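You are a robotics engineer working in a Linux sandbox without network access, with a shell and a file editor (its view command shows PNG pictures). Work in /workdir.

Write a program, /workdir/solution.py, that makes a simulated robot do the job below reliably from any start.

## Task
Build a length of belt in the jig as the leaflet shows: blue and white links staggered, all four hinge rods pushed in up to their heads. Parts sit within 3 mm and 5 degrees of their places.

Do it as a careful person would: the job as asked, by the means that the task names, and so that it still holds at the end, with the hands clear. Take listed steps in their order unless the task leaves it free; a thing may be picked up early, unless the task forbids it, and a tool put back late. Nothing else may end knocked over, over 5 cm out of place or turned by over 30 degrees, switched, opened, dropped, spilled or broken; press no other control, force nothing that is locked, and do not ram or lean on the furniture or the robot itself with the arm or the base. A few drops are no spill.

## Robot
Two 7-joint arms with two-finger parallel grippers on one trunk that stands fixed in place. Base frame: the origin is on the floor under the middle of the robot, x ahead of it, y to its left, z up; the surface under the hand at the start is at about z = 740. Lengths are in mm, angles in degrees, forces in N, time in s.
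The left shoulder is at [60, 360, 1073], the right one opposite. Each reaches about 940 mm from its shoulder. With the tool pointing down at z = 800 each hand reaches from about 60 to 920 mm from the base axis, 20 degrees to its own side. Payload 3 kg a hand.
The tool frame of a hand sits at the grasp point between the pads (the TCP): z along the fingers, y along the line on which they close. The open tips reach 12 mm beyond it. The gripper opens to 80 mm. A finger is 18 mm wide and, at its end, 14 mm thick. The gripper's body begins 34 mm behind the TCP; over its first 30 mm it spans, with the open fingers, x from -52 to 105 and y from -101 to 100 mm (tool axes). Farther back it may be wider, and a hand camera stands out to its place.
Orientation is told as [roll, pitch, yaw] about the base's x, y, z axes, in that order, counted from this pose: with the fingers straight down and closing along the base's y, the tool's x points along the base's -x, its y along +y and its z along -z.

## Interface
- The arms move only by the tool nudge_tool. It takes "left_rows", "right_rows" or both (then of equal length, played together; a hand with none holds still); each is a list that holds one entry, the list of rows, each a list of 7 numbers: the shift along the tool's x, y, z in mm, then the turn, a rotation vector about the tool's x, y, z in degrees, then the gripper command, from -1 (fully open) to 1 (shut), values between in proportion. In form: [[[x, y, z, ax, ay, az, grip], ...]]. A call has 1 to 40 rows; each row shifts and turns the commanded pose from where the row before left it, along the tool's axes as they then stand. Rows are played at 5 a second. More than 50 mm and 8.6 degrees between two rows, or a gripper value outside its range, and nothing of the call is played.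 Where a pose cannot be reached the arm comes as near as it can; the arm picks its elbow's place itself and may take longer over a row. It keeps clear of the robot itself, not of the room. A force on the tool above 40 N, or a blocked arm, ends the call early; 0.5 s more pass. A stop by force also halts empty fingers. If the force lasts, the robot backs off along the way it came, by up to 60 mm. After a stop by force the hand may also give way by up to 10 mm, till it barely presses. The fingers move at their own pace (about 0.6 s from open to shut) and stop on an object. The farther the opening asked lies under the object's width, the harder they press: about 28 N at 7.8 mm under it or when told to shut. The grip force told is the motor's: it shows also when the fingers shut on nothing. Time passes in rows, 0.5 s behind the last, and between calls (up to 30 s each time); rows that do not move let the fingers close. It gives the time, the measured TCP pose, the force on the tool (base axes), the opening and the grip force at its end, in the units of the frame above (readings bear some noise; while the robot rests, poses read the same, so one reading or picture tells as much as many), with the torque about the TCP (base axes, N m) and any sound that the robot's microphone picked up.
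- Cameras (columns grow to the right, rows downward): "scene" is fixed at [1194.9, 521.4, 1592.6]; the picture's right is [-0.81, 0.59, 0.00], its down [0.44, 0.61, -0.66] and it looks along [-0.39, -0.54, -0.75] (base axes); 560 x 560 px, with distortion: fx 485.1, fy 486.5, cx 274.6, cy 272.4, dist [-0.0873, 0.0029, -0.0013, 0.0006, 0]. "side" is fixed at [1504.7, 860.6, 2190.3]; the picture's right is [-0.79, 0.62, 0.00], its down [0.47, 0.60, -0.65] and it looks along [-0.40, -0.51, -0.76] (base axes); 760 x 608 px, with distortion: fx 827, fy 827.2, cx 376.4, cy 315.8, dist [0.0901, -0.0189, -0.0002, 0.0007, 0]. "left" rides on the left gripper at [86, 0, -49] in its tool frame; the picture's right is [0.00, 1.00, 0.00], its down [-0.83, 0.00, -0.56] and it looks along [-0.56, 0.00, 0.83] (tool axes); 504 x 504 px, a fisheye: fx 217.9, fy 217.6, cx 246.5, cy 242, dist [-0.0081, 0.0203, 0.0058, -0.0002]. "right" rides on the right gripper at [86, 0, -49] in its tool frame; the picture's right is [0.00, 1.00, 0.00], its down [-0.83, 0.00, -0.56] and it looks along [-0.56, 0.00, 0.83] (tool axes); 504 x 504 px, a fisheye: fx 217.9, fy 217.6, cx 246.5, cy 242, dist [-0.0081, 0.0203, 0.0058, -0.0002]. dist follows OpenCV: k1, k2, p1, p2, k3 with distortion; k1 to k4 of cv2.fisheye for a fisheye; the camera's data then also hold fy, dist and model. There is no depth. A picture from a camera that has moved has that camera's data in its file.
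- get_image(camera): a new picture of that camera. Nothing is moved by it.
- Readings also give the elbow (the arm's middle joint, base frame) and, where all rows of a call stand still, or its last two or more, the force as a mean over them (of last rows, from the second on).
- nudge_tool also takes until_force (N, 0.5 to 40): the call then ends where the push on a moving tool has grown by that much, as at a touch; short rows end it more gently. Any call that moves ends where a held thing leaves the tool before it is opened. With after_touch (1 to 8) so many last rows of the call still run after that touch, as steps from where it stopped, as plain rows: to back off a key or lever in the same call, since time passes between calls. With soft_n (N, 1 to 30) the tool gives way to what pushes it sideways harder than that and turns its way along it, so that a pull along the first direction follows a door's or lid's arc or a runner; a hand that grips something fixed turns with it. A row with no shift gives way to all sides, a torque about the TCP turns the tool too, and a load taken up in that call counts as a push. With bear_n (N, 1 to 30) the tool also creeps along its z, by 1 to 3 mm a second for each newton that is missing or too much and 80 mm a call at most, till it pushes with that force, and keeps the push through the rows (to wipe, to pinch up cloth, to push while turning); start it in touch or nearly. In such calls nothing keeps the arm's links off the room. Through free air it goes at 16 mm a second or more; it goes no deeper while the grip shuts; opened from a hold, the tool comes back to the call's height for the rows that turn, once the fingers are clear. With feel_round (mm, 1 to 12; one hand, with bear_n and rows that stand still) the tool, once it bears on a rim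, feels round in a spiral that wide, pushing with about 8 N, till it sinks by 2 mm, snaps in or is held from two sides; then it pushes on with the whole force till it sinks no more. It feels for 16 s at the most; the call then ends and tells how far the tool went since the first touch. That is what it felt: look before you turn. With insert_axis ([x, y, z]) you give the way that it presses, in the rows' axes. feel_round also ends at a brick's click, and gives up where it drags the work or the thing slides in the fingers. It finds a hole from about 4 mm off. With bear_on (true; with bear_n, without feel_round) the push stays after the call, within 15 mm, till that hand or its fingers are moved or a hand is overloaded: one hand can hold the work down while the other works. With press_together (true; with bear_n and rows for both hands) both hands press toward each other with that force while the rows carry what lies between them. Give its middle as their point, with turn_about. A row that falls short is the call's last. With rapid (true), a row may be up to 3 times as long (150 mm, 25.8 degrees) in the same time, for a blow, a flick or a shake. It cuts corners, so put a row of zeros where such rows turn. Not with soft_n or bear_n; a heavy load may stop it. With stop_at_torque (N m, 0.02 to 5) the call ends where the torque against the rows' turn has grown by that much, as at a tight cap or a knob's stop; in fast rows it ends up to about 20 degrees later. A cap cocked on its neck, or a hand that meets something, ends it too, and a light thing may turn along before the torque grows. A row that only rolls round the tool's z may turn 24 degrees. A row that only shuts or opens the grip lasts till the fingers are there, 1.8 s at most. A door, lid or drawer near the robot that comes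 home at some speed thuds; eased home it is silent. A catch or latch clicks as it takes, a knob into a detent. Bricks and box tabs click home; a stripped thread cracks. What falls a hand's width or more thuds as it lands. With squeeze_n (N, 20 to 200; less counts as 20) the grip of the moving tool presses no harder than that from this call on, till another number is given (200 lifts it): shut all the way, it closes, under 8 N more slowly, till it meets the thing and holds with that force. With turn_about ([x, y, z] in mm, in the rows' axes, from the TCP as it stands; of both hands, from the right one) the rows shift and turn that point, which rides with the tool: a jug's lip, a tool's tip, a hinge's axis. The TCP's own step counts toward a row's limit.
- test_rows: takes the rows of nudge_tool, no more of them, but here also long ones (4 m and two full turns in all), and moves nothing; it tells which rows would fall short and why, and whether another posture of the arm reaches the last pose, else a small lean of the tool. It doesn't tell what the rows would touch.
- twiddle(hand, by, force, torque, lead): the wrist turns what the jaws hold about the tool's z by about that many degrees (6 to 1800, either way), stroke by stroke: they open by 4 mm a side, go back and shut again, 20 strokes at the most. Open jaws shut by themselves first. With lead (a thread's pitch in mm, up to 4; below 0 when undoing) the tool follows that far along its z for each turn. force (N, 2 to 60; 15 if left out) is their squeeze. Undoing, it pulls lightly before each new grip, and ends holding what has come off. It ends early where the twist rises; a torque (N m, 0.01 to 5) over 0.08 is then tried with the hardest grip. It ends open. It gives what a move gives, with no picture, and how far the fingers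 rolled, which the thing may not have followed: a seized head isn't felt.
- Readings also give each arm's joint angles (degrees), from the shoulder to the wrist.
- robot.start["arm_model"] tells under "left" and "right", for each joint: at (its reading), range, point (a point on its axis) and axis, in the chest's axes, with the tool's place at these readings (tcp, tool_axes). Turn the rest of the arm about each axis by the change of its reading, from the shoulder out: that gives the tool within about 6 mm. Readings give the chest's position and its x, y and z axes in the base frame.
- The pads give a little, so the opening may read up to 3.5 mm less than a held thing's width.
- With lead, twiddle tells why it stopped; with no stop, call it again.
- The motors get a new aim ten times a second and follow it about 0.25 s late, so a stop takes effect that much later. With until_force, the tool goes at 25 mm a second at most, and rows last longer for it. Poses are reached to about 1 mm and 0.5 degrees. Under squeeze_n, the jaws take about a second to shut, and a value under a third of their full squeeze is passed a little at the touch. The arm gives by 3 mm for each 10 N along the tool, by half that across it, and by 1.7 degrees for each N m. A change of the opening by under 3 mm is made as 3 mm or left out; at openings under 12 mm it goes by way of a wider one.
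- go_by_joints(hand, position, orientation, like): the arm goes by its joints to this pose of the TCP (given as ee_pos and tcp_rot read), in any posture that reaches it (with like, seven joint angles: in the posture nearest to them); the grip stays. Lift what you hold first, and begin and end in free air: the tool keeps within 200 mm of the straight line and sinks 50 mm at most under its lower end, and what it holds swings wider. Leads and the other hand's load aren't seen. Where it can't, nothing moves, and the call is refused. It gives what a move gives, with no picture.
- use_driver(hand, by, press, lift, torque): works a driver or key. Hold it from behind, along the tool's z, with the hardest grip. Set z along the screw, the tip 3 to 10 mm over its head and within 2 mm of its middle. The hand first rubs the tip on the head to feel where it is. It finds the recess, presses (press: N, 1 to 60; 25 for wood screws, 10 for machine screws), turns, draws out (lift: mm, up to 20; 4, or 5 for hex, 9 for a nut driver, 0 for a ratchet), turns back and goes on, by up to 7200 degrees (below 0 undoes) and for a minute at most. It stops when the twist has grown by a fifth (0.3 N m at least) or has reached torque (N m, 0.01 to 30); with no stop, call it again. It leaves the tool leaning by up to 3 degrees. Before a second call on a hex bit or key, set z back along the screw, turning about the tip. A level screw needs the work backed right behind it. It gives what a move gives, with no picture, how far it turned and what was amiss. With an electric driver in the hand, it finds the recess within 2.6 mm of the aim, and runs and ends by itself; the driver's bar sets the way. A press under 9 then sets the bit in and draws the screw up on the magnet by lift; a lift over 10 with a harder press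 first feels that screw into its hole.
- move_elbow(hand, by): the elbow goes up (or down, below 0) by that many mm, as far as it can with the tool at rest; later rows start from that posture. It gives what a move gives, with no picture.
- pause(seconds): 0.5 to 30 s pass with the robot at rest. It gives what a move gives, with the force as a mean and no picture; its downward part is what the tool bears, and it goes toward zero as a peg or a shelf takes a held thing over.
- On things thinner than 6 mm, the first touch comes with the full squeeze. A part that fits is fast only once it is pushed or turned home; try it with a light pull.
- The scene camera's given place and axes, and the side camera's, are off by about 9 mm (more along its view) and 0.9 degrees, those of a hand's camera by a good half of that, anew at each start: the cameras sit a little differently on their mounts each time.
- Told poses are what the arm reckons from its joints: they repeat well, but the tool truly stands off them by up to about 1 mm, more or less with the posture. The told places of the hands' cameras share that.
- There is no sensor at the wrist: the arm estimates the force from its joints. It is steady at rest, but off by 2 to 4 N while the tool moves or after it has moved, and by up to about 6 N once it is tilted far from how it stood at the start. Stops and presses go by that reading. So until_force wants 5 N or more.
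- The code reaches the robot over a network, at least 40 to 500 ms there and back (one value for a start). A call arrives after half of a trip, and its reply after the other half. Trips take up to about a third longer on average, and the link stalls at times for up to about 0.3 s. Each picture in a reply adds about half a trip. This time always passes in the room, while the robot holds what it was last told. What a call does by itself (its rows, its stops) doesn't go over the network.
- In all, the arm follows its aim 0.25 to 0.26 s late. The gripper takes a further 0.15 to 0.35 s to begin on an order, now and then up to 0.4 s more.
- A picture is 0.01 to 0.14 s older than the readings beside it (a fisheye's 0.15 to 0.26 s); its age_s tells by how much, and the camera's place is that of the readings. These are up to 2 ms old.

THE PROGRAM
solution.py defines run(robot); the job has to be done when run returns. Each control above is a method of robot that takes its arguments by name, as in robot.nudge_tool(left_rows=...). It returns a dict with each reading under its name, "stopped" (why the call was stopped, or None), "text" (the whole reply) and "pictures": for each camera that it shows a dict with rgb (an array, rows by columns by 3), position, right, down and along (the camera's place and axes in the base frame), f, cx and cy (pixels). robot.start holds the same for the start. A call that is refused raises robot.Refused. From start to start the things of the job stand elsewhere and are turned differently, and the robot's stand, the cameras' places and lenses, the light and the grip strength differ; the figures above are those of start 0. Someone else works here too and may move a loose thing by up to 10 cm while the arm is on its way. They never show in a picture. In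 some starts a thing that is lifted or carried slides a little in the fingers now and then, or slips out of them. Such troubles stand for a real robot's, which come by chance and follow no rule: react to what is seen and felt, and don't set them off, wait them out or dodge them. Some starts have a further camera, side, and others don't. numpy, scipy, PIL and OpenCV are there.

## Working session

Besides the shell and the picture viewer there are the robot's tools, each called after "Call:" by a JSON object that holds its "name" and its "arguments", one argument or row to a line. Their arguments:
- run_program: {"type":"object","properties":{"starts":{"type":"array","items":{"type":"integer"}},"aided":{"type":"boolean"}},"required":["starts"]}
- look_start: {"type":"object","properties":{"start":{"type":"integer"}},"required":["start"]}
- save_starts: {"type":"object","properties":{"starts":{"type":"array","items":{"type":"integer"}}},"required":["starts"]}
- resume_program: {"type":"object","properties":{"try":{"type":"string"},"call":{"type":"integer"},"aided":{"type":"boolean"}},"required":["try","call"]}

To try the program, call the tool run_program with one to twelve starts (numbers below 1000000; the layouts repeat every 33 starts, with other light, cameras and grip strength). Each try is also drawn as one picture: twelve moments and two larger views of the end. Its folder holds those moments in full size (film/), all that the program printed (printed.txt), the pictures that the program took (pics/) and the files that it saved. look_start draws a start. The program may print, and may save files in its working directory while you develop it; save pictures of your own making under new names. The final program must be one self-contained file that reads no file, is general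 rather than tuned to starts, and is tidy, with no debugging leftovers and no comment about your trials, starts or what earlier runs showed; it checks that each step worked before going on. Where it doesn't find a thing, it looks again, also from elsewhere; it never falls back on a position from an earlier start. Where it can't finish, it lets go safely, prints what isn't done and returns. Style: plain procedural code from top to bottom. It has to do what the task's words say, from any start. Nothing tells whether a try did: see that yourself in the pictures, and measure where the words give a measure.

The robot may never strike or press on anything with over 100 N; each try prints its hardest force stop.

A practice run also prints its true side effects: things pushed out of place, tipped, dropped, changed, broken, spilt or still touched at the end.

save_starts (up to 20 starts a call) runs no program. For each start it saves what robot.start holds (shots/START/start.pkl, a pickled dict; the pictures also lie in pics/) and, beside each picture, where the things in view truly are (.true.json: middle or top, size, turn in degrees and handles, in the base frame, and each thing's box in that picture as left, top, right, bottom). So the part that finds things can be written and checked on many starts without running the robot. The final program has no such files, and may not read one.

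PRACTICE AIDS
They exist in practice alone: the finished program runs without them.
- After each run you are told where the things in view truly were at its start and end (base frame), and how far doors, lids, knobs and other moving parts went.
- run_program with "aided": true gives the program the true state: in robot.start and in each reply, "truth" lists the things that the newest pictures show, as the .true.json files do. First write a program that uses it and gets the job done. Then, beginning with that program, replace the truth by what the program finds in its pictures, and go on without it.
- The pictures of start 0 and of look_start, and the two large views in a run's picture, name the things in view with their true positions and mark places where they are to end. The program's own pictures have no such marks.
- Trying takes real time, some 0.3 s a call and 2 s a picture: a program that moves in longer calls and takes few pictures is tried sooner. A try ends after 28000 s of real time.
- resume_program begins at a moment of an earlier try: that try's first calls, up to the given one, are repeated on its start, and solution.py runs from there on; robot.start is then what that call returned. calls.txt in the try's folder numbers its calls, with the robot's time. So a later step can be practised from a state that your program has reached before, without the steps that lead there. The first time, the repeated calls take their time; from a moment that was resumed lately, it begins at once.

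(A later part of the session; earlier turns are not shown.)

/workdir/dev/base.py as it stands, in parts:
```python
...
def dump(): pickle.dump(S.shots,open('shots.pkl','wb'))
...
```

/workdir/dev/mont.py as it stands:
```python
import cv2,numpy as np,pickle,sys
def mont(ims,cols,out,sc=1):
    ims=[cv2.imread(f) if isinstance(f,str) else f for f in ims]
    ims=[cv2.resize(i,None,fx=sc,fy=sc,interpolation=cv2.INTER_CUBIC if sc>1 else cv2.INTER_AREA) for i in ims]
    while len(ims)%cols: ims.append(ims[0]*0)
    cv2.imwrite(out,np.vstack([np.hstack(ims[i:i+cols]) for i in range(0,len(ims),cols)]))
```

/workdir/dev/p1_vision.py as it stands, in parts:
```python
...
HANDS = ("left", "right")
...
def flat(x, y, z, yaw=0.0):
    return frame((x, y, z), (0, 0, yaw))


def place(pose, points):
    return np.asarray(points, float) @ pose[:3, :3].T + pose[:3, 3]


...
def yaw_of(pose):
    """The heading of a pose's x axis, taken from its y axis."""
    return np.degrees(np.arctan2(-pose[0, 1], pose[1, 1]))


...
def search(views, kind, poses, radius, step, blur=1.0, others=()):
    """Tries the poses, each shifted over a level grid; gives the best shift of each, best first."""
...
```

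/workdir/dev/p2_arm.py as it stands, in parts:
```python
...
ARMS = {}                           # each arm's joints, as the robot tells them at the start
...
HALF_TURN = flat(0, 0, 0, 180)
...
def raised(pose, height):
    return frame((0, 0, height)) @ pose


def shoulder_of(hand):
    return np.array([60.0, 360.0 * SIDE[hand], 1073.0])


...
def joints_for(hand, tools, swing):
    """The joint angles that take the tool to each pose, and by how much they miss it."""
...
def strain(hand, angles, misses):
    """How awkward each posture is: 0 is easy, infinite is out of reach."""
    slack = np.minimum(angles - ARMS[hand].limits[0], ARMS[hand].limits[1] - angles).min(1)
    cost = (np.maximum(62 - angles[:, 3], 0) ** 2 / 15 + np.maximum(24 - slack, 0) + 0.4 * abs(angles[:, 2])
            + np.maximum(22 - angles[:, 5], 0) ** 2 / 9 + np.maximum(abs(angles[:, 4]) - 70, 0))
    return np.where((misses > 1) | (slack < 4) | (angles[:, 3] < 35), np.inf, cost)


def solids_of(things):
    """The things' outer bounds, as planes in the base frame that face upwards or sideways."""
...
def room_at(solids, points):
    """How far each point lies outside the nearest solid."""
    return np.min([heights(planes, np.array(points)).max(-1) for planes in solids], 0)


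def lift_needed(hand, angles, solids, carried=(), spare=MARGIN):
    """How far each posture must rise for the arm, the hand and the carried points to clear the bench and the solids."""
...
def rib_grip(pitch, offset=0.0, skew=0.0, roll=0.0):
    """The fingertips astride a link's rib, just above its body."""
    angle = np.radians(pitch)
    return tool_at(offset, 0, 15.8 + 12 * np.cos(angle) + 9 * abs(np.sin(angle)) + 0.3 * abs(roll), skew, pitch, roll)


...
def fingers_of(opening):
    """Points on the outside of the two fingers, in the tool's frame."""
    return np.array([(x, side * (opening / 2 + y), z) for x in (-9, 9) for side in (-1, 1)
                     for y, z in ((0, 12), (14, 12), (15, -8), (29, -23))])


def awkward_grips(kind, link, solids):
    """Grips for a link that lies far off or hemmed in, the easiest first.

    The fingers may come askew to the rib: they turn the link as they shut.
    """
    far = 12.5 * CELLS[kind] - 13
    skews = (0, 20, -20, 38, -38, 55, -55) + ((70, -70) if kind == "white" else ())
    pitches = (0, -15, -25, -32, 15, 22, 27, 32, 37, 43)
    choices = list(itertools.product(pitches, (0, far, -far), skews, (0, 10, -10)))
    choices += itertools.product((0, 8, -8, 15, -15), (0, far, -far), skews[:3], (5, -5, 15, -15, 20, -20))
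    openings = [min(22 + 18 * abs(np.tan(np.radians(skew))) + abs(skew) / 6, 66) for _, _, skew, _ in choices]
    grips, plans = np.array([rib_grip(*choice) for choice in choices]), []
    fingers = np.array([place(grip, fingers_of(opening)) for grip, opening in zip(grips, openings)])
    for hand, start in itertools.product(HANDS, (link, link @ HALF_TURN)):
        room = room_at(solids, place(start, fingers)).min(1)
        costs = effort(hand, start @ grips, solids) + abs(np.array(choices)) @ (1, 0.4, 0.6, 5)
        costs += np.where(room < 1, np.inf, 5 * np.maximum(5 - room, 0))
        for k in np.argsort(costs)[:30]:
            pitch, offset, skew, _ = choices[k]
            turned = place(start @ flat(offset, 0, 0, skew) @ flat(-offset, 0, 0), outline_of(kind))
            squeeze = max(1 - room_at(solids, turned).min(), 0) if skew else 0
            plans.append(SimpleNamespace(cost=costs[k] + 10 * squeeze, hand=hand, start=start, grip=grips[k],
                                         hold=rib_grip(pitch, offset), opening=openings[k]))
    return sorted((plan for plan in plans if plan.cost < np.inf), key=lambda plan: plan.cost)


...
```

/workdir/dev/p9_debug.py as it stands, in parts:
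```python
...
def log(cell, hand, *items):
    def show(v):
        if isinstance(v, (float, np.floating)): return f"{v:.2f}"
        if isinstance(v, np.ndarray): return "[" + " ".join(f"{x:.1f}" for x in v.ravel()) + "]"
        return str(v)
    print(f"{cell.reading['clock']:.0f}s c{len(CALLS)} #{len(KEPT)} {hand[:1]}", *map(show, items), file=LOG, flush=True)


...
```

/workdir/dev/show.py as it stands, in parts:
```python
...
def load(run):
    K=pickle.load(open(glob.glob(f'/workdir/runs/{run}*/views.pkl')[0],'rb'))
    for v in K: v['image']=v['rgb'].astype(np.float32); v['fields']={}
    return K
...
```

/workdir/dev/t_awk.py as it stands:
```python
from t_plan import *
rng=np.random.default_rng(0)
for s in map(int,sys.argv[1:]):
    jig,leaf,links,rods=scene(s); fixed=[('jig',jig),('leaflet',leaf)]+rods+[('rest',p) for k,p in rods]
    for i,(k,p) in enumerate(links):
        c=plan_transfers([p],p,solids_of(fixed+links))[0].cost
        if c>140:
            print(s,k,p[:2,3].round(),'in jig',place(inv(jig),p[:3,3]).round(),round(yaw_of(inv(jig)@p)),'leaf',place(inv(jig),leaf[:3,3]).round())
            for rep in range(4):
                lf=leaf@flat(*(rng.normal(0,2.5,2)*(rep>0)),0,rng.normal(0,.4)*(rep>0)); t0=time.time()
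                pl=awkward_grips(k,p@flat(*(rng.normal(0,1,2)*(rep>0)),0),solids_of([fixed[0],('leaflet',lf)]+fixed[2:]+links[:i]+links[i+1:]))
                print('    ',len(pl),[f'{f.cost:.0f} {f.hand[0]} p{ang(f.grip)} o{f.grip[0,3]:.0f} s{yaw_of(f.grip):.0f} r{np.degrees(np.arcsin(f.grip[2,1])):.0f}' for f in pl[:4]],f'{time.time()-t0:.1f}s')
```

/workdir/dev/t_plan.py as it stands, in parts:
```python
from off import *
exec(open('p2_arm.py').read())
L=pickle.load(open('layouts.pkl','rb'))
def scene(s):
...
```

```bash
cd /workdir/dev; python3 - <<'E'
s=open('p2_arm.py').read()
s=s.replace('''for y, z in ((0, 12), (14, 12), (15, -8), (29, -23))])''','''for y, z in ((0, 12), (14, 12), (14, -8), (21, -15), (28, -23))])''')
s=s.replace('''    openings = [min(22 + 18 * abs(np.tan(np.radians(skew))) + abs(skew) / 6, 66) for _, _, skew, _ in choices]
''','''    openings = [min(15 + 18 * abs(np.tan(np.radians(skew))) + abs(skew) / 6, 59) for _, _, skew, _ in choices]
''')
s=s.replace('''        costs += np.where(room < 1, np.inf, 5 * np.maximum(5 - room, 0))
''','''        costs += np.where(room < 0, np.inf, 8 * np.maximum(4 - room, 0))
''')
s=s.replace('''            plans.append(SimpleNamespace(cost=costs[k] + 10 * squeeze, hand=hand, start=start, grip=grips[k],
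                                         hold=rib_grip(pitch, offset), opening=openings[k]))
''','''            plans.append(SimpleNamespace(cost=costs[k] + 10 * squeeze, hand=hand, start=start, grip=grips[k],
                                         hold=rib_grip(pitch, offset), opening=openings[k] + np.clip(room[k] - 3, 0, 7)))
''')
open('p2_arm.py','w').write(s)
from off import *
L=pickle.load(open('layouts.pkl','rb'))
import re,glob
for f in sorted(glob.glob('/workdir/runs/*/log.txt')):
    s=int(re.search(r'start(\d+)',f).group(1))%33
    m=re.findall(r'calibrated \[(.*?)\]',open(f).read())
    if m:
        v=list(map(float,m[-1].split()))[12:]
        print(s,v,np.round(L[s][0][:2,3],1)); L[s]=(flat(v[0],v[1],770,v[2]),L[s][1])
pickle.dump(L,open('layouts.pkl','wb'))
E
python3 t_awk.py 3 7 27 20
```

```text
3 [660.2, 20.5, 90.0] [650.2  21.1]
7 [660.2, -29.7, 90.0] [665.6 -18.9]
8 [710.4, 19.9, 89.9] [719.3  18.1]
16 [709.9, 20.2, 90.1] [702.3  22.1]
19 [740.4, -69.9, -89.9] [740.5 -70. ]
27 [740.6, 129.6, -90.0] [740.6 128.1]
1 [640.4, 29.4, -90.1] [644.6  32.5]
2 [660.3, -29.7, 90.1] [657.9 -33.2]
3 [660.3, 20.1, 89.9] [660.2  20.5]
7 [659.9, -29.8, 90.0] [660.2 -29.7]
10 [640.5, 29.2, -90.2] [632.8  18.5]
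15 [590.0, -19.9, -90.2] [586.6 -21.2]
16 [709.8, 20.1, 90.0] [709.9  20.2]
19 [740.1, -70.3, -90.0] [740.4 -69.9]
27 [740.5, 129.6, -90.0] [740.6 129.6]
30 [690.4, -20.0, -90.1] [689.3 -12.9]
3 blue [532. -33.] in jig [-53. 128. -30.] 4 leaf [ 15. 192. -30.]
     120 ['101 r p0 o0 s-0 r10', '101 l p0 o0 s-0 r-10', '115 r p14 o37 s-0 r-15', '219 r p-15 o0 s38 r0'] 2.6s
     120 ['84 r p0 o0 s-0 r10', '84 l p0 o0 s-0 r-10', '94 r p0 o37 s-0 r10', '94 l p0 o-37 s-0 r-10'] 2.5s
     120 ['88 r p0 o0 s-0 r10', '88 l p0 o0 s-0 r-10', '99 r p15 o37 s-0 r-10', '99 r p-15 o-37 s-0 r10'] 2.5s
     120 ['119 r p14 o37 s-0 r-15', '222 r p15 o0 s38 r0', '222 r p-15 o0 s38 r0', '222 l p15 o0 s38 r0'] 2.5s
7 white [872.  -5.] in jig [  25. -212.  -30.] 169 leaf [ 28. 175. -30.]
     3 ['187 l p43 o12 s70 r0', '230 l p42 o12 s70 r10', '239 l p42 o12 s70 r-10'] 0.4s
     2 ['232 l p42 o12 s70 r10', '250 l p42 o12 s70 r-10'] 0.4s
     3 ['188 l p43 o12 s70 r0', '232 l p42 o12 s70 r10', '241 l p42 o12 s70 r-10'] 0.4s
     0 [] 0.4s
27 white [888.  59.] in jig [ 71. 148. -30.] 114 leaf [  1. 214. -30.]
     3 ['153 l p27 o12 s-38 r10', '159 l p27 o12 s-55 r-10', '191 l p27 o12 s-70 r-10'] 0.3s
     3 ['156 l p27 o12 s-38 r10', '160 l p27 o12 s-55 r-10', '193 l p27 o12 s-70 r-10'] 0.3s
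     3 ['162 l p27 o12 s-38 r10', '166 l p27 o12 s-55 r-10', '198 l p27 o12 s-70 r-10'] 0.3s
     3 ['151 l p27 o12 s-38 r10', '157 l p27 o12 s-55 r-10', '189 l p27 o12 s-70 r-10'] 0.3s
20 blue [783.  80.] in jig [-49. 153. -30.] -21 leaf [ 24. 210. -30.]
     120 ['25 l p0 o0 s-38 r0', '34 l p0 o0 s-55 r0', '38 l p15 o0 s-38 r0', '38 l p-15 o0 s-38 r0'] 1.0s
     120 ['33 l p15 o0 s-20 r0', '33 l p-15 o0 s-20 r0', '34 l p22 o0 s-20 r0', '42 l p0 o-37 s-20 r0'] 1.0s
     119 ['32 l p0 o0 s-38 r0', '35 l p0 o0 s-55 r0', '45 l p15 o0 s-38 r0', '45 l p-15 o0 s-38 r0'] 1.0s
     116 ['53 l p22 o0 s-20 r0', '57 l p27 o0 s-20 r0', '60 l p0 o0 s-55 r0', '63 l p15 o0 s-20 r5'] 1.0s
```

```bash
cd /workdir; cd dev; python3 - <<'E'
from t_plan import *
jig,leaf,links,rods=scene(7)
print(ARMS['left'].limits)
p=[p for k,p in links if p[0,3]>860][0]
fixed=[('jig',jig),('leaflet',leaf)]+rods+[('rest',q) for k,q in rods]
sol=solids_of(fixed+[(k,q) for k,q in links if q is not p])
for h in HANDS:
  for st in (p,p@HALF_TURN):
    for pitch in (32,37,43,48,52,-32,-37):
      for off in (12,-12):
        for sk in (38,55,70,-38,-55,-70):
          T=st@rib_grip(pitch,off,sk)
          for sw in (0,25,-25):
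            a,m=joints_for(h,np.array([T,raised(T,45)]),sw)
            if m.max()<1: print(h,pitch,off,sk,sw,a[0].round(),a[1,3].round(),lift_needed(h,a,sol)[0].round(1), round(norm(T[:3,3]-207*T[:3,2]-shoulder_of(h))))
E
```

```text
[[-164.  -99. -164.    6. -164.  -33. -209.]
 [ 164.   99.  164.  174.  164.  179.  119.]]
right 32 12 -38 0 [  8.  63.   0.  73.  43.  20. 115.] 77.0 -34.7 724
right 32 12 -38 -25 [ 25.  67. -25.  70.  73.  32. 105.] 74.0 -34.7 724
right 32 12 -55 25 [ -14.   68.   25.   75.  -43.   13. -168.] 79.0 -34.7 713
right 32 12 -70 0 [   7.   63.    0.   78.  -14.    8. -163.] 82.0 -34.7 711
right 32 12 -70 25 [ -13.   67.   25.   73.  -63.   18. -135.] 77.0 -34.7 711
right 32 12 -70 -25 [  29.   68.  -25.   74.   52.   15. -206.] 79.0 -34.7 711
right 32 -12 -38 -25 [ 25.  69. -25.  66.  71.  32. 110.] 71.0 -34.7 733
right 32 -12 -55 0 [  10.   64.    0.   74.   21.   11. -207.] 78.0 -34.7 722
right 32 -12 -55 25 [ -11.   69.   25.   71.  -43.   15. -167.] 76.0 -34.7 722
right 32 -12 -70 0 [   8.   64.    0.   74.  -16.   10. -160.] 78.0 -34.7 721
right 32 -12 -70 25 [ -10.   69.   25.   69.  -62.   20. -136.] 74.0 -34.7 721
right 32 -12 -70 -25 [  29.   69.  -25.   71.   47.   15. -199.] 76.0 -34.7 721
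right 37 12 -38 0 [  9.  63.   0.  73.  58.  18. 102.] 77.0 -28.8 714
right 37 12 -38 -25 [ 25.  67. -25.  71.  84.  30.  96.] 75.0 -28.8 714
right 37 12 -55 25 [ -15.   69.   25.   75.  -52.    7. -160.] 80.0 -28.8 700
right 37 12 -55 -25 [ 28.  68. -25.  72.  80.  18. 115.] 77.0 -28.8 700
right 37 12 -70 0 [   5.   63.    0.   78.  -32.    2. -146.] 83.0 -28.8 698
right 37 12 -70 25 [ -14.   68.   25.   72.  -77.   15. -123.] 77.0 -28.8 698
right 37 -12 -38 0 [ 10.  65.   0.  70.  54.  18. 107.] 75.0 -28.8 722
right 37 -12 -38 -25 [ 26.  69. -25.  68.  81.  30. 100.] 72.0 -28.8 722
right 37 -12 -55 25 [ -12.   70.   25.   72.  -51.    9. -160.] 77.0 -28.8 710
right 37 -12 -70 0 [   7.   65.    0.   75.  -32.    4. -145.] 79.0 -28.8 709
right 37 -12 -70 25 [ -11.   70.   25.   69.  -74.   16. -124.] 74.0 -28.8 709
right 37 -12 -70 -25 [  31.   70.  -25.   71.   57.   10. -208.] 76.0 -28.8 709
right 43 12 -38 0 [ 9. 63.  0. 72. 76. 18. 86.] 77.0 -21.7 703
right 43 12 -38 25 [ -9.  66.  25.  77.  38.   6. 103.] 82.0 -21.7 703
right 43 12 -38 -25 [ 25.  66. -25.  72.  97.  30.  84.] 76.0 -21.7 703
right 43 12 -55 -25 [ 29.  68. -25.  71.  98.  16.  98.] 76.0 -21.7 687
right 43 12 -70 25 [ -14.   69.   25.   70.  -96.   12. -106.] 76.0 -21.7 685
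right 43 -12 -38 0 [11. 65.  0. 69. 72. 17. 90.] 74.0 -21.7 711
right 43 -12 -38 25 [ -7.  68.  25.  74.  31.   5. 111.] 79.0 -21.7 711
right 43 -12 -38 -25 [ 26.  68. -25.  69.  95.  29.  88.] 73.0 -21.7 711
right 43 -12 -55 25 [ -14.   73.   25.   69.  -68.    3. -145.] 75.0 -11.7 696
right 43 -12 -55 -25 [ 30.  70. -25.  68.  94.  15. 104.] 73.0 -21.7 696
right 43 -12 -70 25 [ -12.   71.   25.   68.  -93.   13. -108.] 73.0 -21.7 696
right 48 12 -38 0 [ 9. 63.  0. 72. 89. 19. 72.] 76.0 -14.4 695
right 48 12 -38 -25 [ 25.  66. -25.  73. 107.  32.  75.] 77.0 -14.4 695
right 48 12 -55 -25 [ 29.  68. -25.  70. 114.  16.  84.] 75.0 -15.6 678
right 48 12 -70 0 [  12.   67.    0.   80.   26.  -16. -199.] 84.0 -14.1 676
right 48 12 -70 25 [ -14.   70.   25.   68. -114.   11.  -89.] 73.0 -14.4 676
right 48 -12 -38 0 [11. 65.  0. 68. 87. 18. 76.] 73.0 -15.6 703
right 48 -12 -38 -25 [ 26.  68. -25.  69. 106.  30.  78.] 74.0 -15.6 703
right 48 -12 -55 -25 [ 30.  71. -25.  66. 110.  14.  89.] 72.0 -15.6 687
right 48 -12 -70 25 [ -12.   71.   25.   66. -109.   12.  -92.] 71.0 -15.6 686
right 52 12 -38 0 [ 8. 63.  0. 72. 99. 21. 63.] 76.0 -7.4 691
right 52 12 -38 -25 [ 25.  66. -25.  73. 115.  33.  68.] 77.0 -7.4 691
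right 52 12 -55 0 [   0.   70.    0.   74.  -44.  -20. -149.] 78.0 24.0 672
right 52 12 -55 -25 [ 28.  68. -25.  70. 126.  17.  72.] 74.0 -10.8 672
right 52 12 -70 0 [  11.   68.    0.   80.   18.  -21. -192.] 85.0 3.1 670
right 52 12 -70 25 [ -14.   70.   25.   67. -129.   11.  -74.] 72.0 -7.4 670
right 52 12 -70 -25 [  22.   71.  -25.   80.  -19.  -21. -137.] 85.0 24.8 670
right 52 -12 -38 0 [10. 65.  0. 68. 98. 19. 66.] 73.0 -10.8 698
right 52 -12 -38 -25 [ 26.  68. -25.  70. 114.  31.  71.] 74.0 -10.8 698
right 52 -12 -55 0 [   2.   72.    0.   71.  -43.  -18. -148.] 75.0 24.1 681
right 52 -12 -55 -25 [ 29.  71. -25.  65. 123.  15.  77.] 71.0 -10.8 681
right 52 -12 -70 0 [  14.   70.    0.   75.   28.  -19. -200.] 80.0 0.4 680
right 52 -12 -70 25 [ -11.   72.   25.   64. -124.   12.  -78.] 70.0 -10.8 680
right 52 -12 -70 -25 [  23.   72.  -25.   77.  -18.  -19. -137.] 82.0 24.8 680
right -32 12 38 0 [ 14.  79.   0.  38. -36.  64.  99.] 46.0 3.7 801
right -32 12 38 25 [  5.  81.  25.  36. -62.  70. 103.] 44.0 -3.8 801
right -32 12 38 -25 [ 24.  80. -25.  40.  -9.  60.  93.] 47.0 24.5 801
right -32 12 55 0 [ 12.  68.   0.  59. -42.  46.  92.] 63.0 -16.5 770
right -32 12 55 25 [ -2.  72.  25.  57. -67.  55.  98.] 61.0 -16.5 770
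right -32 12 55 -25 [ 27.  71. -25.  61. -11.  40.  80.] 65.0 -16.5 770
right -32 12 70 0 [ 10.  65.   0.  67. -45.  33.  82.] 71.0 -16.5 746
right -32 12 70 25 [ -5.  68.  25.  65. -71.  44.  89.] 69.0 -16.5 746
right -32 12 70 -25 [ 27.  68. -25.  70.  -8.  27.  64.] 73.0 -16.5 746
right -32 -12 55 0 [ 14.  72.   0.  52. -40.  49.  90.] 56.0 -16.5 783
right -32 -12 55 25 [  2.  75.  25.  50. -66.  57.  96.] 54.0 -16.5 783
right -32 -12 55 -25 [ 27.  75. -25.  53.  -9.  44.  80.] 58.0 -8.7 783
right -32 -12 70 0 [ 12.  67.   0.  62. -43.  36.  81.] 66.0 -16.5 758
right -32 -12 70 25 [ -2.  71.  25.  60. -70.  46.  88.] 64.0 -16.5 758
right -32 -12 70 -25 [ 28.  70. -25.  64.  -7.  30.  65.] 68.0 -16.5 758
right -37 12 38 0 [ 15.  80.   0.  37. -41.  65. 103.] 45.0 8.9 801
right -37 12 38 25 [  6.  82.  25.  35. -67.  71. 106.] 44.0 10.7 801
right -37 12 38 -25 [ 24.  81. -25.  39. -14.  61.  96.] 47.0 28.4 801
right -37 12 55 0 [ 12.  68.   0.  60. -49.  46.  98.] 64.0 -7.8 766
right -37 12 55 25 [ -1.  71.  25.  58. -74.  56. 103.] 62.0 -7.8 766
right -37 12 55 -25 [ 27.  71. -25.  62. -19.  39.  87.] 66.0 -7.8 766
right -37 12 70 0 [ 10.  64.   0.  68. -55.  32.  91.] 72.0 -7.8 738
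right -37 12 70 25 [ -5.  68.  25.  67. -80.  44.  96.] 71.0 -7.8 738
right -37 12 70 -25 [ 27.  67. -25.  71. -20.  24.  75.] 75.0 -7.8 738
right -37 -12 55 0 [ 14.  72.   0.  53. -47.  49.  96.] 58.0 -7.8 779
right -37 -12 55 25 [  2.  75.  25.  51. -72.  58. 101.] 56.0 -7.8 779
right -37 -12 55 -25 [ 28.  74. -25.  55. -17.  43.  86.] 60.0 -7.8 779
right -37 -12 70 0 [ 12.  67.   0.  63. -52.  35.  89.] 68.0 -7.8 751
right -37 -12 70 25 [ -2.  70.  25.  62. -78.  46.  94.] 66.0 -7.8 751
right -37 -12 70 -25 [ 28.  70. -25.  66. -18.  27.  75.] 70.0 -7.8 751
right 32 12 55 0 [ 14.  72.   0.  52. -40.  49. -90.] 56.0 -32.7 783
right 32 12 55 25 [  2.  75.  25.  50. -66.  57. -84.] 54.0 -34.7 783
right 32 12 55 -25 [  27.   75.  -25.   53.   -9.   44. -100.] 58.0 -8.7 783
right 32 12 70 0 [ 12.  67.   0.  62. -43.  36. -99.] 66.0 -34.7 758
right 32 12 70 25 [ -2.  71.  25.  60. -70.  46. -92.] 64.0 -34.7 758
right 32 12 70 -25 [  28.   70.  -25.   64.   -7.   30. -115.] 68.0 -34.7 758
right 32 -12 38 0 [ 14.  79.   0.  38. -36.  64. -81.] 46.0 3.8 801
right 32 -12 38 25 [  5.  81.  25.  36. -62.  70. -77.] 44.0 -3.8 801
right 32 -12 38 -25 [ 24.  80. -25.  40.  -9.  60. -87.] 47.0 24.5 801
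right 32 -12 55 0 [ 12.  68.   0.  59. -42.  46. -88.] 63.0 -19.3 770
right 32 -12 55 25 [ -2.  72.  25.  57. -67.  55. -82.] 61.0 -19.3 770
right 32 -12 55 -25 [  27.   71.  -25.   61.  -11.   40. -100.] 65.0 -19.3 770
right 32 -12 70 0 [ 10.  65.   0.  67. -45.  33. -98.] 71.0 -34.7 746
right 32 -12 70 25 [ -5.  68.  25.  65. -71.  44. -91.] 69.0 -34.7 746
right 32 -12 70 -25 [  27.   68.  -25.   70.   -8.   27. -116.] 73.0 -34.7 746
right 37 12 55 0 [ 14.  72.   0.  53. -47.  49. -84.] 58.0 -28.8 779
right 37 12 55 25 [  2.  75.  25.  51. -72.  58. -79.] 56.0 -28.8 779
right 37 12 55 -25 [ 28.  74. -25.  55. -17.  43. -94.] 60.0 -11.4 779
right 37 12 70 0 [ 12.  67.   0.  63. -52.  35. -91.] 68.0 -28.8 751
right 37 12 70 25 [ -2.  70.  25.  62. -78.  46. -86.] 66.0 -28.8 751
right 37 12 70 -25 [  28.   70.  -25.   66.  -18.   27. -105.] 70.0 -28.8 751
right 37 -12 38 0 [ 15.  80.   0.  37. -41.  65. -77.] 45.0 8.9 801
right 37 -12 38 25 [  6.  82.  25.  35. -67.  71. -74.] 44.0 10.7 801
right 37 -12 38 -25 [ 24.  81. -25.  39. -14.  61. -84.] 47.0 28.4 801
right 37 -12 55 0 [ 12.  68.   0.  60. -49.  46. -82.] 64.0 -16.3 766
right 37 -12 55 25 [ -1.  71.  25.  58. -74.  56. -77.] 62.0 -16.3 766
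right 37 -12 55 -25 [ 27.  71. -25.  62. -19.  39. -93.] 66.0 -16.3 766
right 37 -12 70 0 [ 10.  64.   0.  68. -55.  32. -89.] 72.0 -28.8 738
right 37 -12 70 25 [ -5.  68.  25.  67. -80.  44. -84.] 71.0 -28.8 738
right 37 -12 70 -25 [  27.   67.  -25.   71.  -20.   24. -105.] 75.0 -28.8 738
right 43 12 55 0 [ 15.  72.   0.  54. -55.  50. -77.] 59.0 -21.7 776
right 43 12 55 25 [  3.  75.  25.  52. -80.  59. -74.] 57.0 -21.7 776
right 43 12 55 -25 [ 28.  74. -25.  56. -26.  43. -86.] 61.0 -11.7 776
right 43 12 70 0 [ 12.  67.   0.  64. -64.  35. -81.] 69.0 -21.7 744
right 43 12 70 25 [ -2.  70.  25.  63. -87.  47. -78.] 68.0 -21.7 744
right 43 12 70 -25 [ 28.  69. -25.  67. -32.  25. -92.] 72.0 -21.7 744
right 43 -12 38 0 [ 16.  82.   0.  35. -47.  68. -75.] 44.0 20.3 803
right 43 -12 38 25 [  8.  85.  25.  32. -73.  74. -72.] 43.0 25.8 803
right 43 -12 38 -25 [ 25.  83. -25.  37. -21.  63. -80.] 46.0 37.6 803
right 43 -12 55 0 [ 13.  68.   0.  60. -58.  47. -75.] 65.0 -12.4 763
right 43 -12 55 25 [ -0.  71.  25.  59. -82.  58. -72.] 63.0 -12.4 763
right 43 -12 55 -25 [ 28.  71. -25.  63. -29.  39. -85.] 67.0 -12.4 763
right 43 -12 70 0 [ 10.  64.   0.  69. -67.  33. -79.] 73.0 -21.7 731
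right 43 -12 70 25 [ -5.  68.  25.  68. -89.  45. -76.] 72.0 -21.7 731
right 43 -12 70 -25 [ 27.  67. -25.  72. -35.  22. -91.] 76.0 -21.7 731
right 48 12 55 0 [ 16.  72.   0.  54. -62.  52. -72.] 59.0 -15.6 775
right 48 12 55 25 [  4.  75.  25.  53. -86.  61. -70.] 58.0 -15.6 775
right 48 12 55 -25 [ 29.  75. -25.  56. -34.  43. -80.] 61.0 -9.9 775
right 48 12 70 0 [ 13.  67.   0.  65. -72.  37. -73.] 69.0 -15.6 740
right 48 12 70 25 [ -2.  70.  25.  64. -94.  48. -72.] 69.0 -15.6 740
right 48 12 70 -25 [ 28.  69. -25.  67. -44.  26. -82.] 72.0 -15.6 740
right 48 -12 38 0 [ 17.  85.   0.  30. -52.  71. -73.] 43.0 36.9 805
right 48 -12 38 25 [ 11.  88.  25.  27. -77.  76. -72.] 42.0 43.9 805
right 48 -12 38 -25 [ 25.  86. -25.  33. -25.  66. -77.] 45.0 51.2 805
right 48 -12 55 0 [ 14.  69.   0.  60. -64.  49. -70.] 65.0 -9.0 761
right 48 -12 55 25 [  0.  72.  25.  60. -87.  60. -67.] 64.0 -9.0 761
right 48 -12 55 -25 [ 29.  71. -25.  63. -37.  39. -78.] 67.0 -9.0 761
right 48 -12 70 0 [ 11.  64.   0.  69. -76.  35. -71.] 74.0 -15.6 727
right 48 -12 70 25 [ -5.  68.  25.  69. -97.  47. -70.] 73.0 -15.6 727
right 48 -12 70 -25 [ 27.  67. -25.  72. -48.  23. -79.] 76.0 -15.6 727
right 52 12 55 0 [ 16.  73.   0.  54. -66.  53. -69.] 59.0 -10.8 774
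right 52 12 55 25 [  4.  76.  25.  53. -90.  63. -67.] 58.0 -10.8 774
right 52 12 55 -25 [ 30.  75. -25.  56. -39.  44. -75.] 61.0 -7.1 774
right 52 12 70 0 [ 13.  67.   0.  65. -79.  38. -68.] 70.0 -10.8 737
right 52 12 70 25 [  -1.   70.   25.   65. -100.   50.  -67.] 70.0 -10.8 737
right 52 12 70 -25 [ 29.  70. -25.  67. -52.  27. -74.] 72.0 -10.8 737
right 52 -12 38 -25 [ 24.  90. -25.  26. -29.  69. -76.] 43.0 61.1 807
right 52 -12 55 0 [ 15.  69.   0.  60. -69.  51. -66.] 65.0 -6.0 761
right 52 -12 55 25 [  1.  72.  25.  60. -92.  62. -64.] 65.0 -6.0 761
right 52 -12 55 -25 [ 29.  72. -25.  62. -43.  41. -73.] 67.0 -6.0 761
right 52 -12 70 0 [ 11.  65.   0.  69. -82.  36. -65.] 74.0 -10.8 724
right 52 -12 70 25 [  -4.   68.   25.   70. -102.   49.  -65.] 74.0 -10.8 724
right 52 -12 70 -25 [ 27.  67. -25.  71. -57.  25. -71.] 76.0 -10.8 724
right -32 12 -38 0 [ 10.  65.   0.  69.  40.  21. -60.] 74.0 11.5 733
right -32 12 -38 25 [-10.  69.  25.  72. -11.  16. -31.] 76.0 11.5 733
right -32 12 -38 -25 [ 25.  69. -25.  66.  71.  32. -70.] 71.0 11.5 733
right -32 12 -55 0 [ 10.  64.   0.  74.  21.  11. -27.] 78.0 11.5 722
right -32 12 -55 25 [-11.  69.  25.  71. -43.  15.  13.] 76.0 11.5 722
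right -32 12 -55 -25 [ 28.  69. -25.  69.  64.  21. -48.] 73.0 11.5 722
right -32 12 -70 0 [  8.  64.   0.  74. -16.  10.  20.] 78.0 -16.5 721
right -32 12 -70 25 [-10.  69.  25.  69. -62.  20.  44.] 74.0 -16.5 721
right -32 12 -70 -25 [ 29.  69. -25.  71.  47.  15. -19.] 76.0 -16.5 721
right -32 -12 -38 0 [  8.  63.   0.  73.  43.  20. -65.] 77.0 11.5 724
right -32 -12 -38 25 [-12.  67.  25.  76.  -8.  15. -34.] 79.0 11.5 724
right -32 -12 -38 -25 [ 25.  67. -25.  70.  73.  32. -75.] 74.0 11.5 724
right -32 -12 -55 0 [  9.  63.   0.  77.  27.  10. -34.] 81.0 11.5 713
right -32 -12 -55 25 [-14.  68.  25.  75. -43.  13.  12.] 79.0 11.5 713
right -32 -12 -55 -25 [ 27.  67. -25.  72.  67.  21. -54.] 77.0 11.5 713
right -32 -12 -70 0 [  7.  63.   0.  78. -14.   8.  17.] 82.0 11.5 711
right -32 -12 -70 25 [-13.  67.  25.  73. -63.  18.  45.] 77.0 11.5 711
right -32 -12 -70 -25 [ 29.  68. -25.  74.  52.  15. -26.] 79.0 11.5 711
right -37 12 -38 0 [ 10.  65.   0.  70.  54.  18. -73.] 75.0 20.2 722
right -37 12 -38 25 [-10.  68.  25.  74.   1.  10. -42.] 78.0 20.2 722
right -37 12 -38 -25 [ 26.  69. -25.  68.  81.  30. -80.] 72.0 20.2 722
right -37 12 -55 0 [ 12.  65.   0.  74.  38.   6. -43.] 79.0 20.2 710
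right -37 12 -55 25 [-12.  70.  25.  72. -51.   9.  20.] 77.0 20.2 710
right -37 12 -55 -25 [ 29.  70. -25.  69.  76.  18. -60.] 74.0 20.2 710
right -37 12 -70 0 [  7.  65.   0.  75. -32.   4.  35.] 79.0 -7.8 709
right -37 12 -70 25 [-11.  70.  25.  69. -74.  16.  56.] 74.0 -7.8 709
right -37 12 -70 -25 [ 31.  70. -25.  71.  57.  10. -28.] 76.0 -7.8 709
right -37 -12 -38 0 [  9.  63.   0.  73.  58.  18. -78.] 77.0 20.2 714
right -37 -12 -38 25 [-12.  66.  25.  78.   6.   9. -48.] 82.0 20.2 714
right -37 -12 -38 -25 [ 25.  67. -25.  71.  84.  30. -84.] 75.0 20.2 714
right -37 -12 -55 0 [ 11.  63.   0.  76.  47.   6. -52.] 81.0 20.2 700
right -37 -12 -55 25 [-15.  69.  25.  75. -52.   7.  20.] 80.0 20.2 700
right -37 -12 -55 -25 [ 28.  68. -25.  72.  80.  18. -65.] 77.0 20.2 700
right -37 -12 -70 0 [  5.  63.   0.  78. -32.   2.  34.] 83.0 20.2 698
right -37 -12 -70 25 [-14.  68.  25.  72. -77.  15.  57.] 77.0 20.2 698
right -37 -12 -70 -25 [ 30.  69. -25.  74.  64.   9. -36.] 79.0 20.2 698
```

```bash
cd /workdir/dev; python3 - <<'E'
from t_plan import *
for s,xy in ((7,(872,-5)),(27,(888,59))):
  jig,leaf,links,rods=scene(s)
  p=min((p for k,p in links),key=lambda p:norm(p[:2,3]-xy))
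  fixed=[('jig',jig),('leaflet',leaf)]+rods+[('rest',q) for k,q in rods]
  sol=solids_of(fixed+[(k,q) for k,q in links if q is not p]); out=[]
  for h in HANDS:
    for st in (p,p@HALF_TURN):
      ch=list(itertools.product((22,27,32,37,43,48,54,-25,-32),(12,-12),(20,-20,38,55,70,80,-38,-55,-70,-80)))
      T=np.array([st@rib_grip(*c) for c in ch])
      for sw in (0,25,-25,50,-50):
        a,m=joints_for(h,T,sw); a2,m2=joints_for(h,raised(T,45),sw); l=lift_needed(h,a,sol)
        for c,x,y,mm,ll,t in zip(ch,a,a2,np.maximum(m,m2),l,T):
            if mm<1 and ll<6: out.append((-x[3],h,c,sw,x.round(),ll.round(1),round(norm(t[:3,3]-207*t[:3,2]-shoulder_of(h))),round(room_at(sol,place(t,fingers_of(59))).min(),1)))
  print(s,len(out))
  for o in sorted(out,key=lambda e:e[0])[:16]: print(*o[1:])
E
```

```text
7 10
left (48, 12, 70) 25 [  12.   89.   25.   40.  -30.    8. -181.] 0.3 753 69.0
left (43, 12, 70) 25 [  12.   88.   25.   38.  -28.   15. -182.] -4.1 763 69.7
left (43, 12, 80) 25 [  13.   89.   25.   36.  -49.   17. -155.] 4.1 762 77.0
left (48, 12, 80) 25 [  12.   91.   25.   35.  -58.   12. -148.] 3.7 752 76.2
left (54, -12, -80) 50 [   8.   94.   50.   34. -118.   32. -101.] -8.3 758 93.5
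left (48, 12, 70) 50 [   5.   97.   50.   34.  -66.   15. -171.] -11.6 753 69.0
left (43, 12, 70) 50 [   6.   96.   50.   33.  -63.   21. -173.] -18.6 763 69.7
left (43, 12, 80) 50 [   7.   95.   50.   32.  -78.   24. -152.] -21.7 762 77.0
left (48, 12, 80) 50 [   6.   97.   50.   32.  -86.   19. -145.] -15.7 752 76.2
left (48, -12, -80) 50 [   9.   95.   50.   31. -105.   34. -113.] -15.7 766 94.3
27 23
left (32, 12, -38) 0 [  21.   79.    0.   45.   -9.   24. -167.] 4.3 774 27.8
left (32, 12, -55) 0 [  20.   80.    0.   44.   13.   25. -201.] 4.3 775 19.7
left (32, 12, -38) -25 [  33.   82.  -25.   44.   31.   26. -183.] 4.3 774 27.8
left (32, 12, -55) 25 [   8.   83.   25.   43.  -26.   26. -185.] 4.3 775 19.7
left (32, 12, -38) 25 [   9.   83.   25.   42.  -45.   29. -154.] 4.3 774 27.8
left (32, 12, -38) -50 [  41.   90.  -50.   40.   63.   34. -190.] 4.3 774 27.8
left (32, 12, -55) 50 [   0.   90.   50.   40.  -59.   33. -177.] 4.3 775 19.7
left (32, 12, -38) 50 [   2.   90.   50.   40.  -74.   37. -149.] 4.3 774 27.8
left (32, 12, -20) -25 [  32.   85.  -25.   38.   10.   32. -148.] 4.3 784 16.8
left (32, 12, -20) 0 [  22.   83.    0.   37.  -25.   33. -137.] 4.3 784 16.8
left (32, 12, -20) -50 [  39.   92.  -50.   35.   43.   37. -157.] 4.3 784 16.8
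left (32, 12, -70) 50 [   2.   92.   50.   34.  -42.   37. -205.] 4.3 785 10.2
left (27, 12, -38) 0 [  21.   84.    0.   34.   -5.   35. -170.] -1.3 788 27.9
left (32, 12, -20) 25 [  13.   86.   25.   34.  -55.   39. -131.] 4.3 784 16.8
left (27, 12, -38) -25 [  29.   87.  -25.   32.   27.   37. -178.] -1.3 788 27.9
left (27, 12, -55) 0 [  20.   85.    0.   32.    8.   37. -196.] -1.3 789 19.8
```

```bash
cd /workdir/dev; python3 - <<'E'
from t_plan import *
for s,xy in ((7,(872,-5)),):
  jig,leaf,links,rods=scene(s)
  print([(k,p[:2,3].round(),round(yaw_of(p))) for k,p in links+rods])
  p=min((p for k,p in links),key=lambda p:norm(p[:2,3]-xy))
  fixed=[('jig',jig),('leaflet',leaf)]+rods+[('rest',q) for k,q in rods]
  things=fixed+[(k,q) for k,q in links if q is not p]
  sol=solids_of(things); out=[]
  for h in ('right',):
    for st in (p,p@HALF_TURN):
      ch=list(itertools.product((22,27,32,37,43,48,54,-25,-32),(12,-12),(20,-20,38,55,70,80,-38,-55,-70,-80)))
      T=np.array([st@rib_grip(*c) for c in ch])
      for sw in (0,25,-25,50):
        a,m=joints_for(h,T,sw); l=np.array([lift_needed(h,a,[x]) for x in sol])
        for c,x,mm,ll,t in zip(ch,a,m,l.T,T):
            if mm<1 and x[3]>35: out.append((ll.max(),h,c,sw,x.round(),ll.max().round(1),things[ll.argmax()][0],things[ll.argmax()][1][:2,3].round()))
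  print(s,len(out))
  for o in sorted(out,key=lambda e:e[0])[:8]: print(*o[1:])
E
```

```text
[('blue', array([ 865., -240.]), -107), ('white', array([ 741., -291.]), -109), ('blue', array([ 646., -221.]), -101), ('white', array([872.,  -5.]), -101), ('blue', array([ 461., -341.]), -120), ('white', array([ 701., -459.]), -59), ('blue', array([640., 144.]), 101), ('white', array([380., 259.]), -41), ('rod', array([697., 408.]), 117), ('rod', array([667., 393.]), 117), ('rod', array([636., 378.]), 117), ('rod', array([606., 362.]), 117)]
7 59
right (48, 12, -80) -25 [  34.   83.  -25.   47.  -21.   13. -120.] 14.2 jig [660. -30.]
right (43, 12, -70) 0 [  22.   81.    0.   45.  -37.   14. -134.] 14.6 leaflet [485.  -2.]
right (43, 12, -70) -25 [  36.   84.  -25.   47.   16.   12. -162.] 15.5 leaflet [485.  -2.]
right (43, 12, -55) 0 [  23.   81.    0.   49.    4.    7. -184.] 15.7 leaflet [485.  -2.]
right (43, 12, -80) -25 [  35.   84.  -25.   45.   -6.   17. -134.] 15.8 leaflet [485.  -2.]
right (37, 12, -55) 0 [  23.   81.    0.   45.    2.   17. -183.] 17.0 leaflet [485.  -2.]
right (48, 12, -38) 50 [  -0.   94.   50.   44.  -50.   13. -194.] 17.4 leaflet [485.  -2.]
right (48, 12, -70) -25 [  36.   84.  -25.   49.    7.    4. -153.] 17.6 jig [660. -30.]
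```

View /workdir/shots/7/pics/000_scene.png

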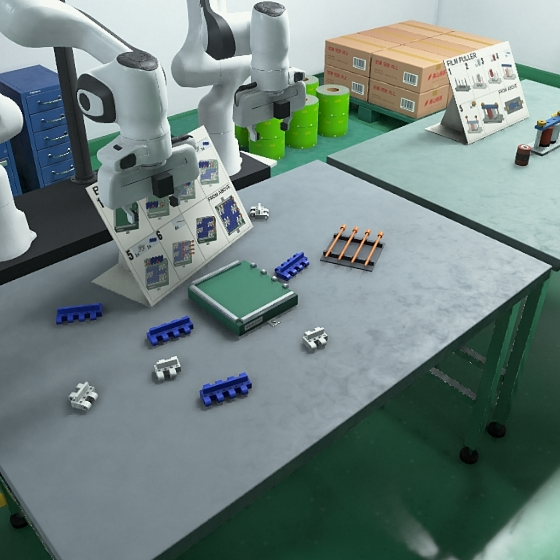

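```bash
cd /workdir/dev; sed -i 's/pitches = (0, -15, -25, -32, 15, 22, 27, 32, 37, 43)/pitches = (0, -15, -25, -32, 15, 22, 27, 30, 33, 37, 42, 46)/; s/(angles\[:, 3\] < 35), np.inf/(angles[:, 3] < 30), np.inf/' p2_arm.py; python3 t_awk.py 7 27 16; grep -n "PLAN 0\|PLAN 1\|MISSED\|gripped\|set down\|down\|LOST" /workdir/runs/012_start73/log.txt | head -24
```

```text
7 white [872.  -5.] in jig [  25. -212.  -30.] 169 leaf [ 28. 175. -30.]
     8 ['188 l p42 o12 s70 r0', '196 l p46 o12 s70 r0', '225 l p41 o12 s55 r-10', '231 l p41 o12 s70 r10'] 0.6s
     15 ['179 l p42 o12 s70 r0', '193 l p46 o12 s70 r0', '202 l p46 o0 s70 r0', '213 l p41 o12 s55 r-10'] 0.6s
     11 ['181 l p42 o12 s70 r0', '193 l p46 o12 s70 r0', '213 l p41 o12 s55 r-10', '223 l p41 o12 s70 r10'] 0.6s
     3 ['209 l p46 o12 s70 r0', '249 l p45 o12 s70 r10', '262 l p45 o12 s70 r-10'] 0.6s
27 white [888.  59.] in jig [ 71. 148. -30.] 114 leaf [  1. 214. -30.]
     8 ['102 l p30 o12 s-38 r0', '119 l p27 o12 s-38 r0', '123 l p30 o12 s-55 r0', '135 l p30 o12 s-20 r0'] 0.5s
     8 ['100 l p30 o12 s-38 r0', '115 l p27 o12 s-38 r0', '122 l p30 o12 s-55 r0', '128 l p30 o12 s-20 r0'] 0.5s
     8 ['103 l p30 o12 s-38 r0', '123 l p27 o12 s-38 r0', '124 l p30 o12 s-55 r0', '144 l p27 o12 s-55 r0'] 0.5s
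     8 ['100 l p30 o12 s-38 r0', '115 l p27 o12 s-38 r0', '122 l p30 o12 s-55 r0', '128 l p30 o12 s-20 r0'] 0.5s
16 white [876. -43.] in jig [ -63. -166.  -30.] 176 leaf [-22. 189. -30.]
     16 ['126 r p37 o12 s-55 r0', '136 r p33 o12 s-55 r0', '139 r p42 o12 s-55 r0', '164 r p30 o12 s-55 r0'] 0.5s
     17 ['127 r p37 o12 s-55 r0', '139 r p42 o12 s-55 r0', '142 r p33 o12 s-55 r0', '169 r p30 o12 s-55 r0'] 0.5s
     19 ['124 r p37 o12 s-55 r0', '128 r p33 o12 s-55 r0', '138 r p42 o12 s-55 r0', '151 r p30 o12 s-55 r0'] 0.5s
     11 ['173 r p30 o12 s-55 r0', '175 r p36 o12 s-55 r-10', '187 r p30 o12 s-70 r0', '187 r p32 o12 s-70 r-10'] 0.5s
70:73s c52 #10 l PLAN 0 white [872.3 -5.4 740.0] cost 249.30 [-26.2 37.4 66.5] 12.00 to [771.7 166.2 740.0]
75:102s c58 #11 l down 0.93 [-0.1 0.4 -0.8]
76:104s c59 #11 l MISSED 38.50
77:108s c61 #11 l PLAN 0 white [871.9 -5.8 740.0] cost 240.15 [-26.2 37.4 66.5] 12.00 to [799.7 138.3 740.0]
81:114s c65 #12 l PLAN 0 white [877.3 3.5 740.0] cost 230.35 [-20.6 39.6 52.3] 12.00 to [771.7 138.2 740.0]
86:125s c71 #13 l down 0.44 [-0.2 0.1 0.4]
87:127s c72 #13 l gripped 5.00 31.30 [2.1, 1.3, 3.2]
94:140s c80 #14 l set down white [771.4 138.5 741.1] [168.2 -111.7 -28.9]
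95:143s c82 #14 r PLAN 0 blue [646.4 -220.9 740.0] cost 13.77 [0.0 0.0 0.0] 0.00 to [716.9 -54.8 770.0]
104:163s c93 #15 r down 0.60 [0.6 -0.0 -0.2]
105:165s c94 #15 r gripped 5.40 31.10 [0.2, 0.8, 0.5]
118:192s c117 #18 r PLAN 1 white [700.9 -459.1 740.0] cost 14.58 [0.0 0.0 0.0] 0.00 to [716.8 20.2 770.0]
124:204s c124 #19 r down 0.14 [-0.1 0.1 -0.0]
125:206s c125 #19 r gripped 5.30 31.40 [-0.6, 0.3, 1.2]
143:241s c150 #23 r down 0.80 [0.1 -0.5 0.6]
144:243s c151 #23 r gripped 5.20 31.10 [-0.6, 1.0, 0.9]
166:284s c180 #27 l down 0.63 [-0.3 0.5 0.1]
167:286s c181 #27 l gripped 5.30 30.90 [0.6, -0.8, 2.6]
189:326s c210 #31 r down 0.96 [0.6 0.7 0.4]
190:327s c211 #31 r gripped 5.20 30.70 [-1.3, 1.0, 2.3]
214:372s c242 #35 l down 0.25 [-0.2 -0.2 -0.0]
215:373s c243 #35 l gripped 5.20 31.00 [-0.6, -0.2, 3.3]
240:423s c271 #39 r down 0.32 [0.2 -0.2 -0.2]
241:425s c272 #39 r gripped 5.30 30.90 [-0.1, 0.5, -0.8]
```

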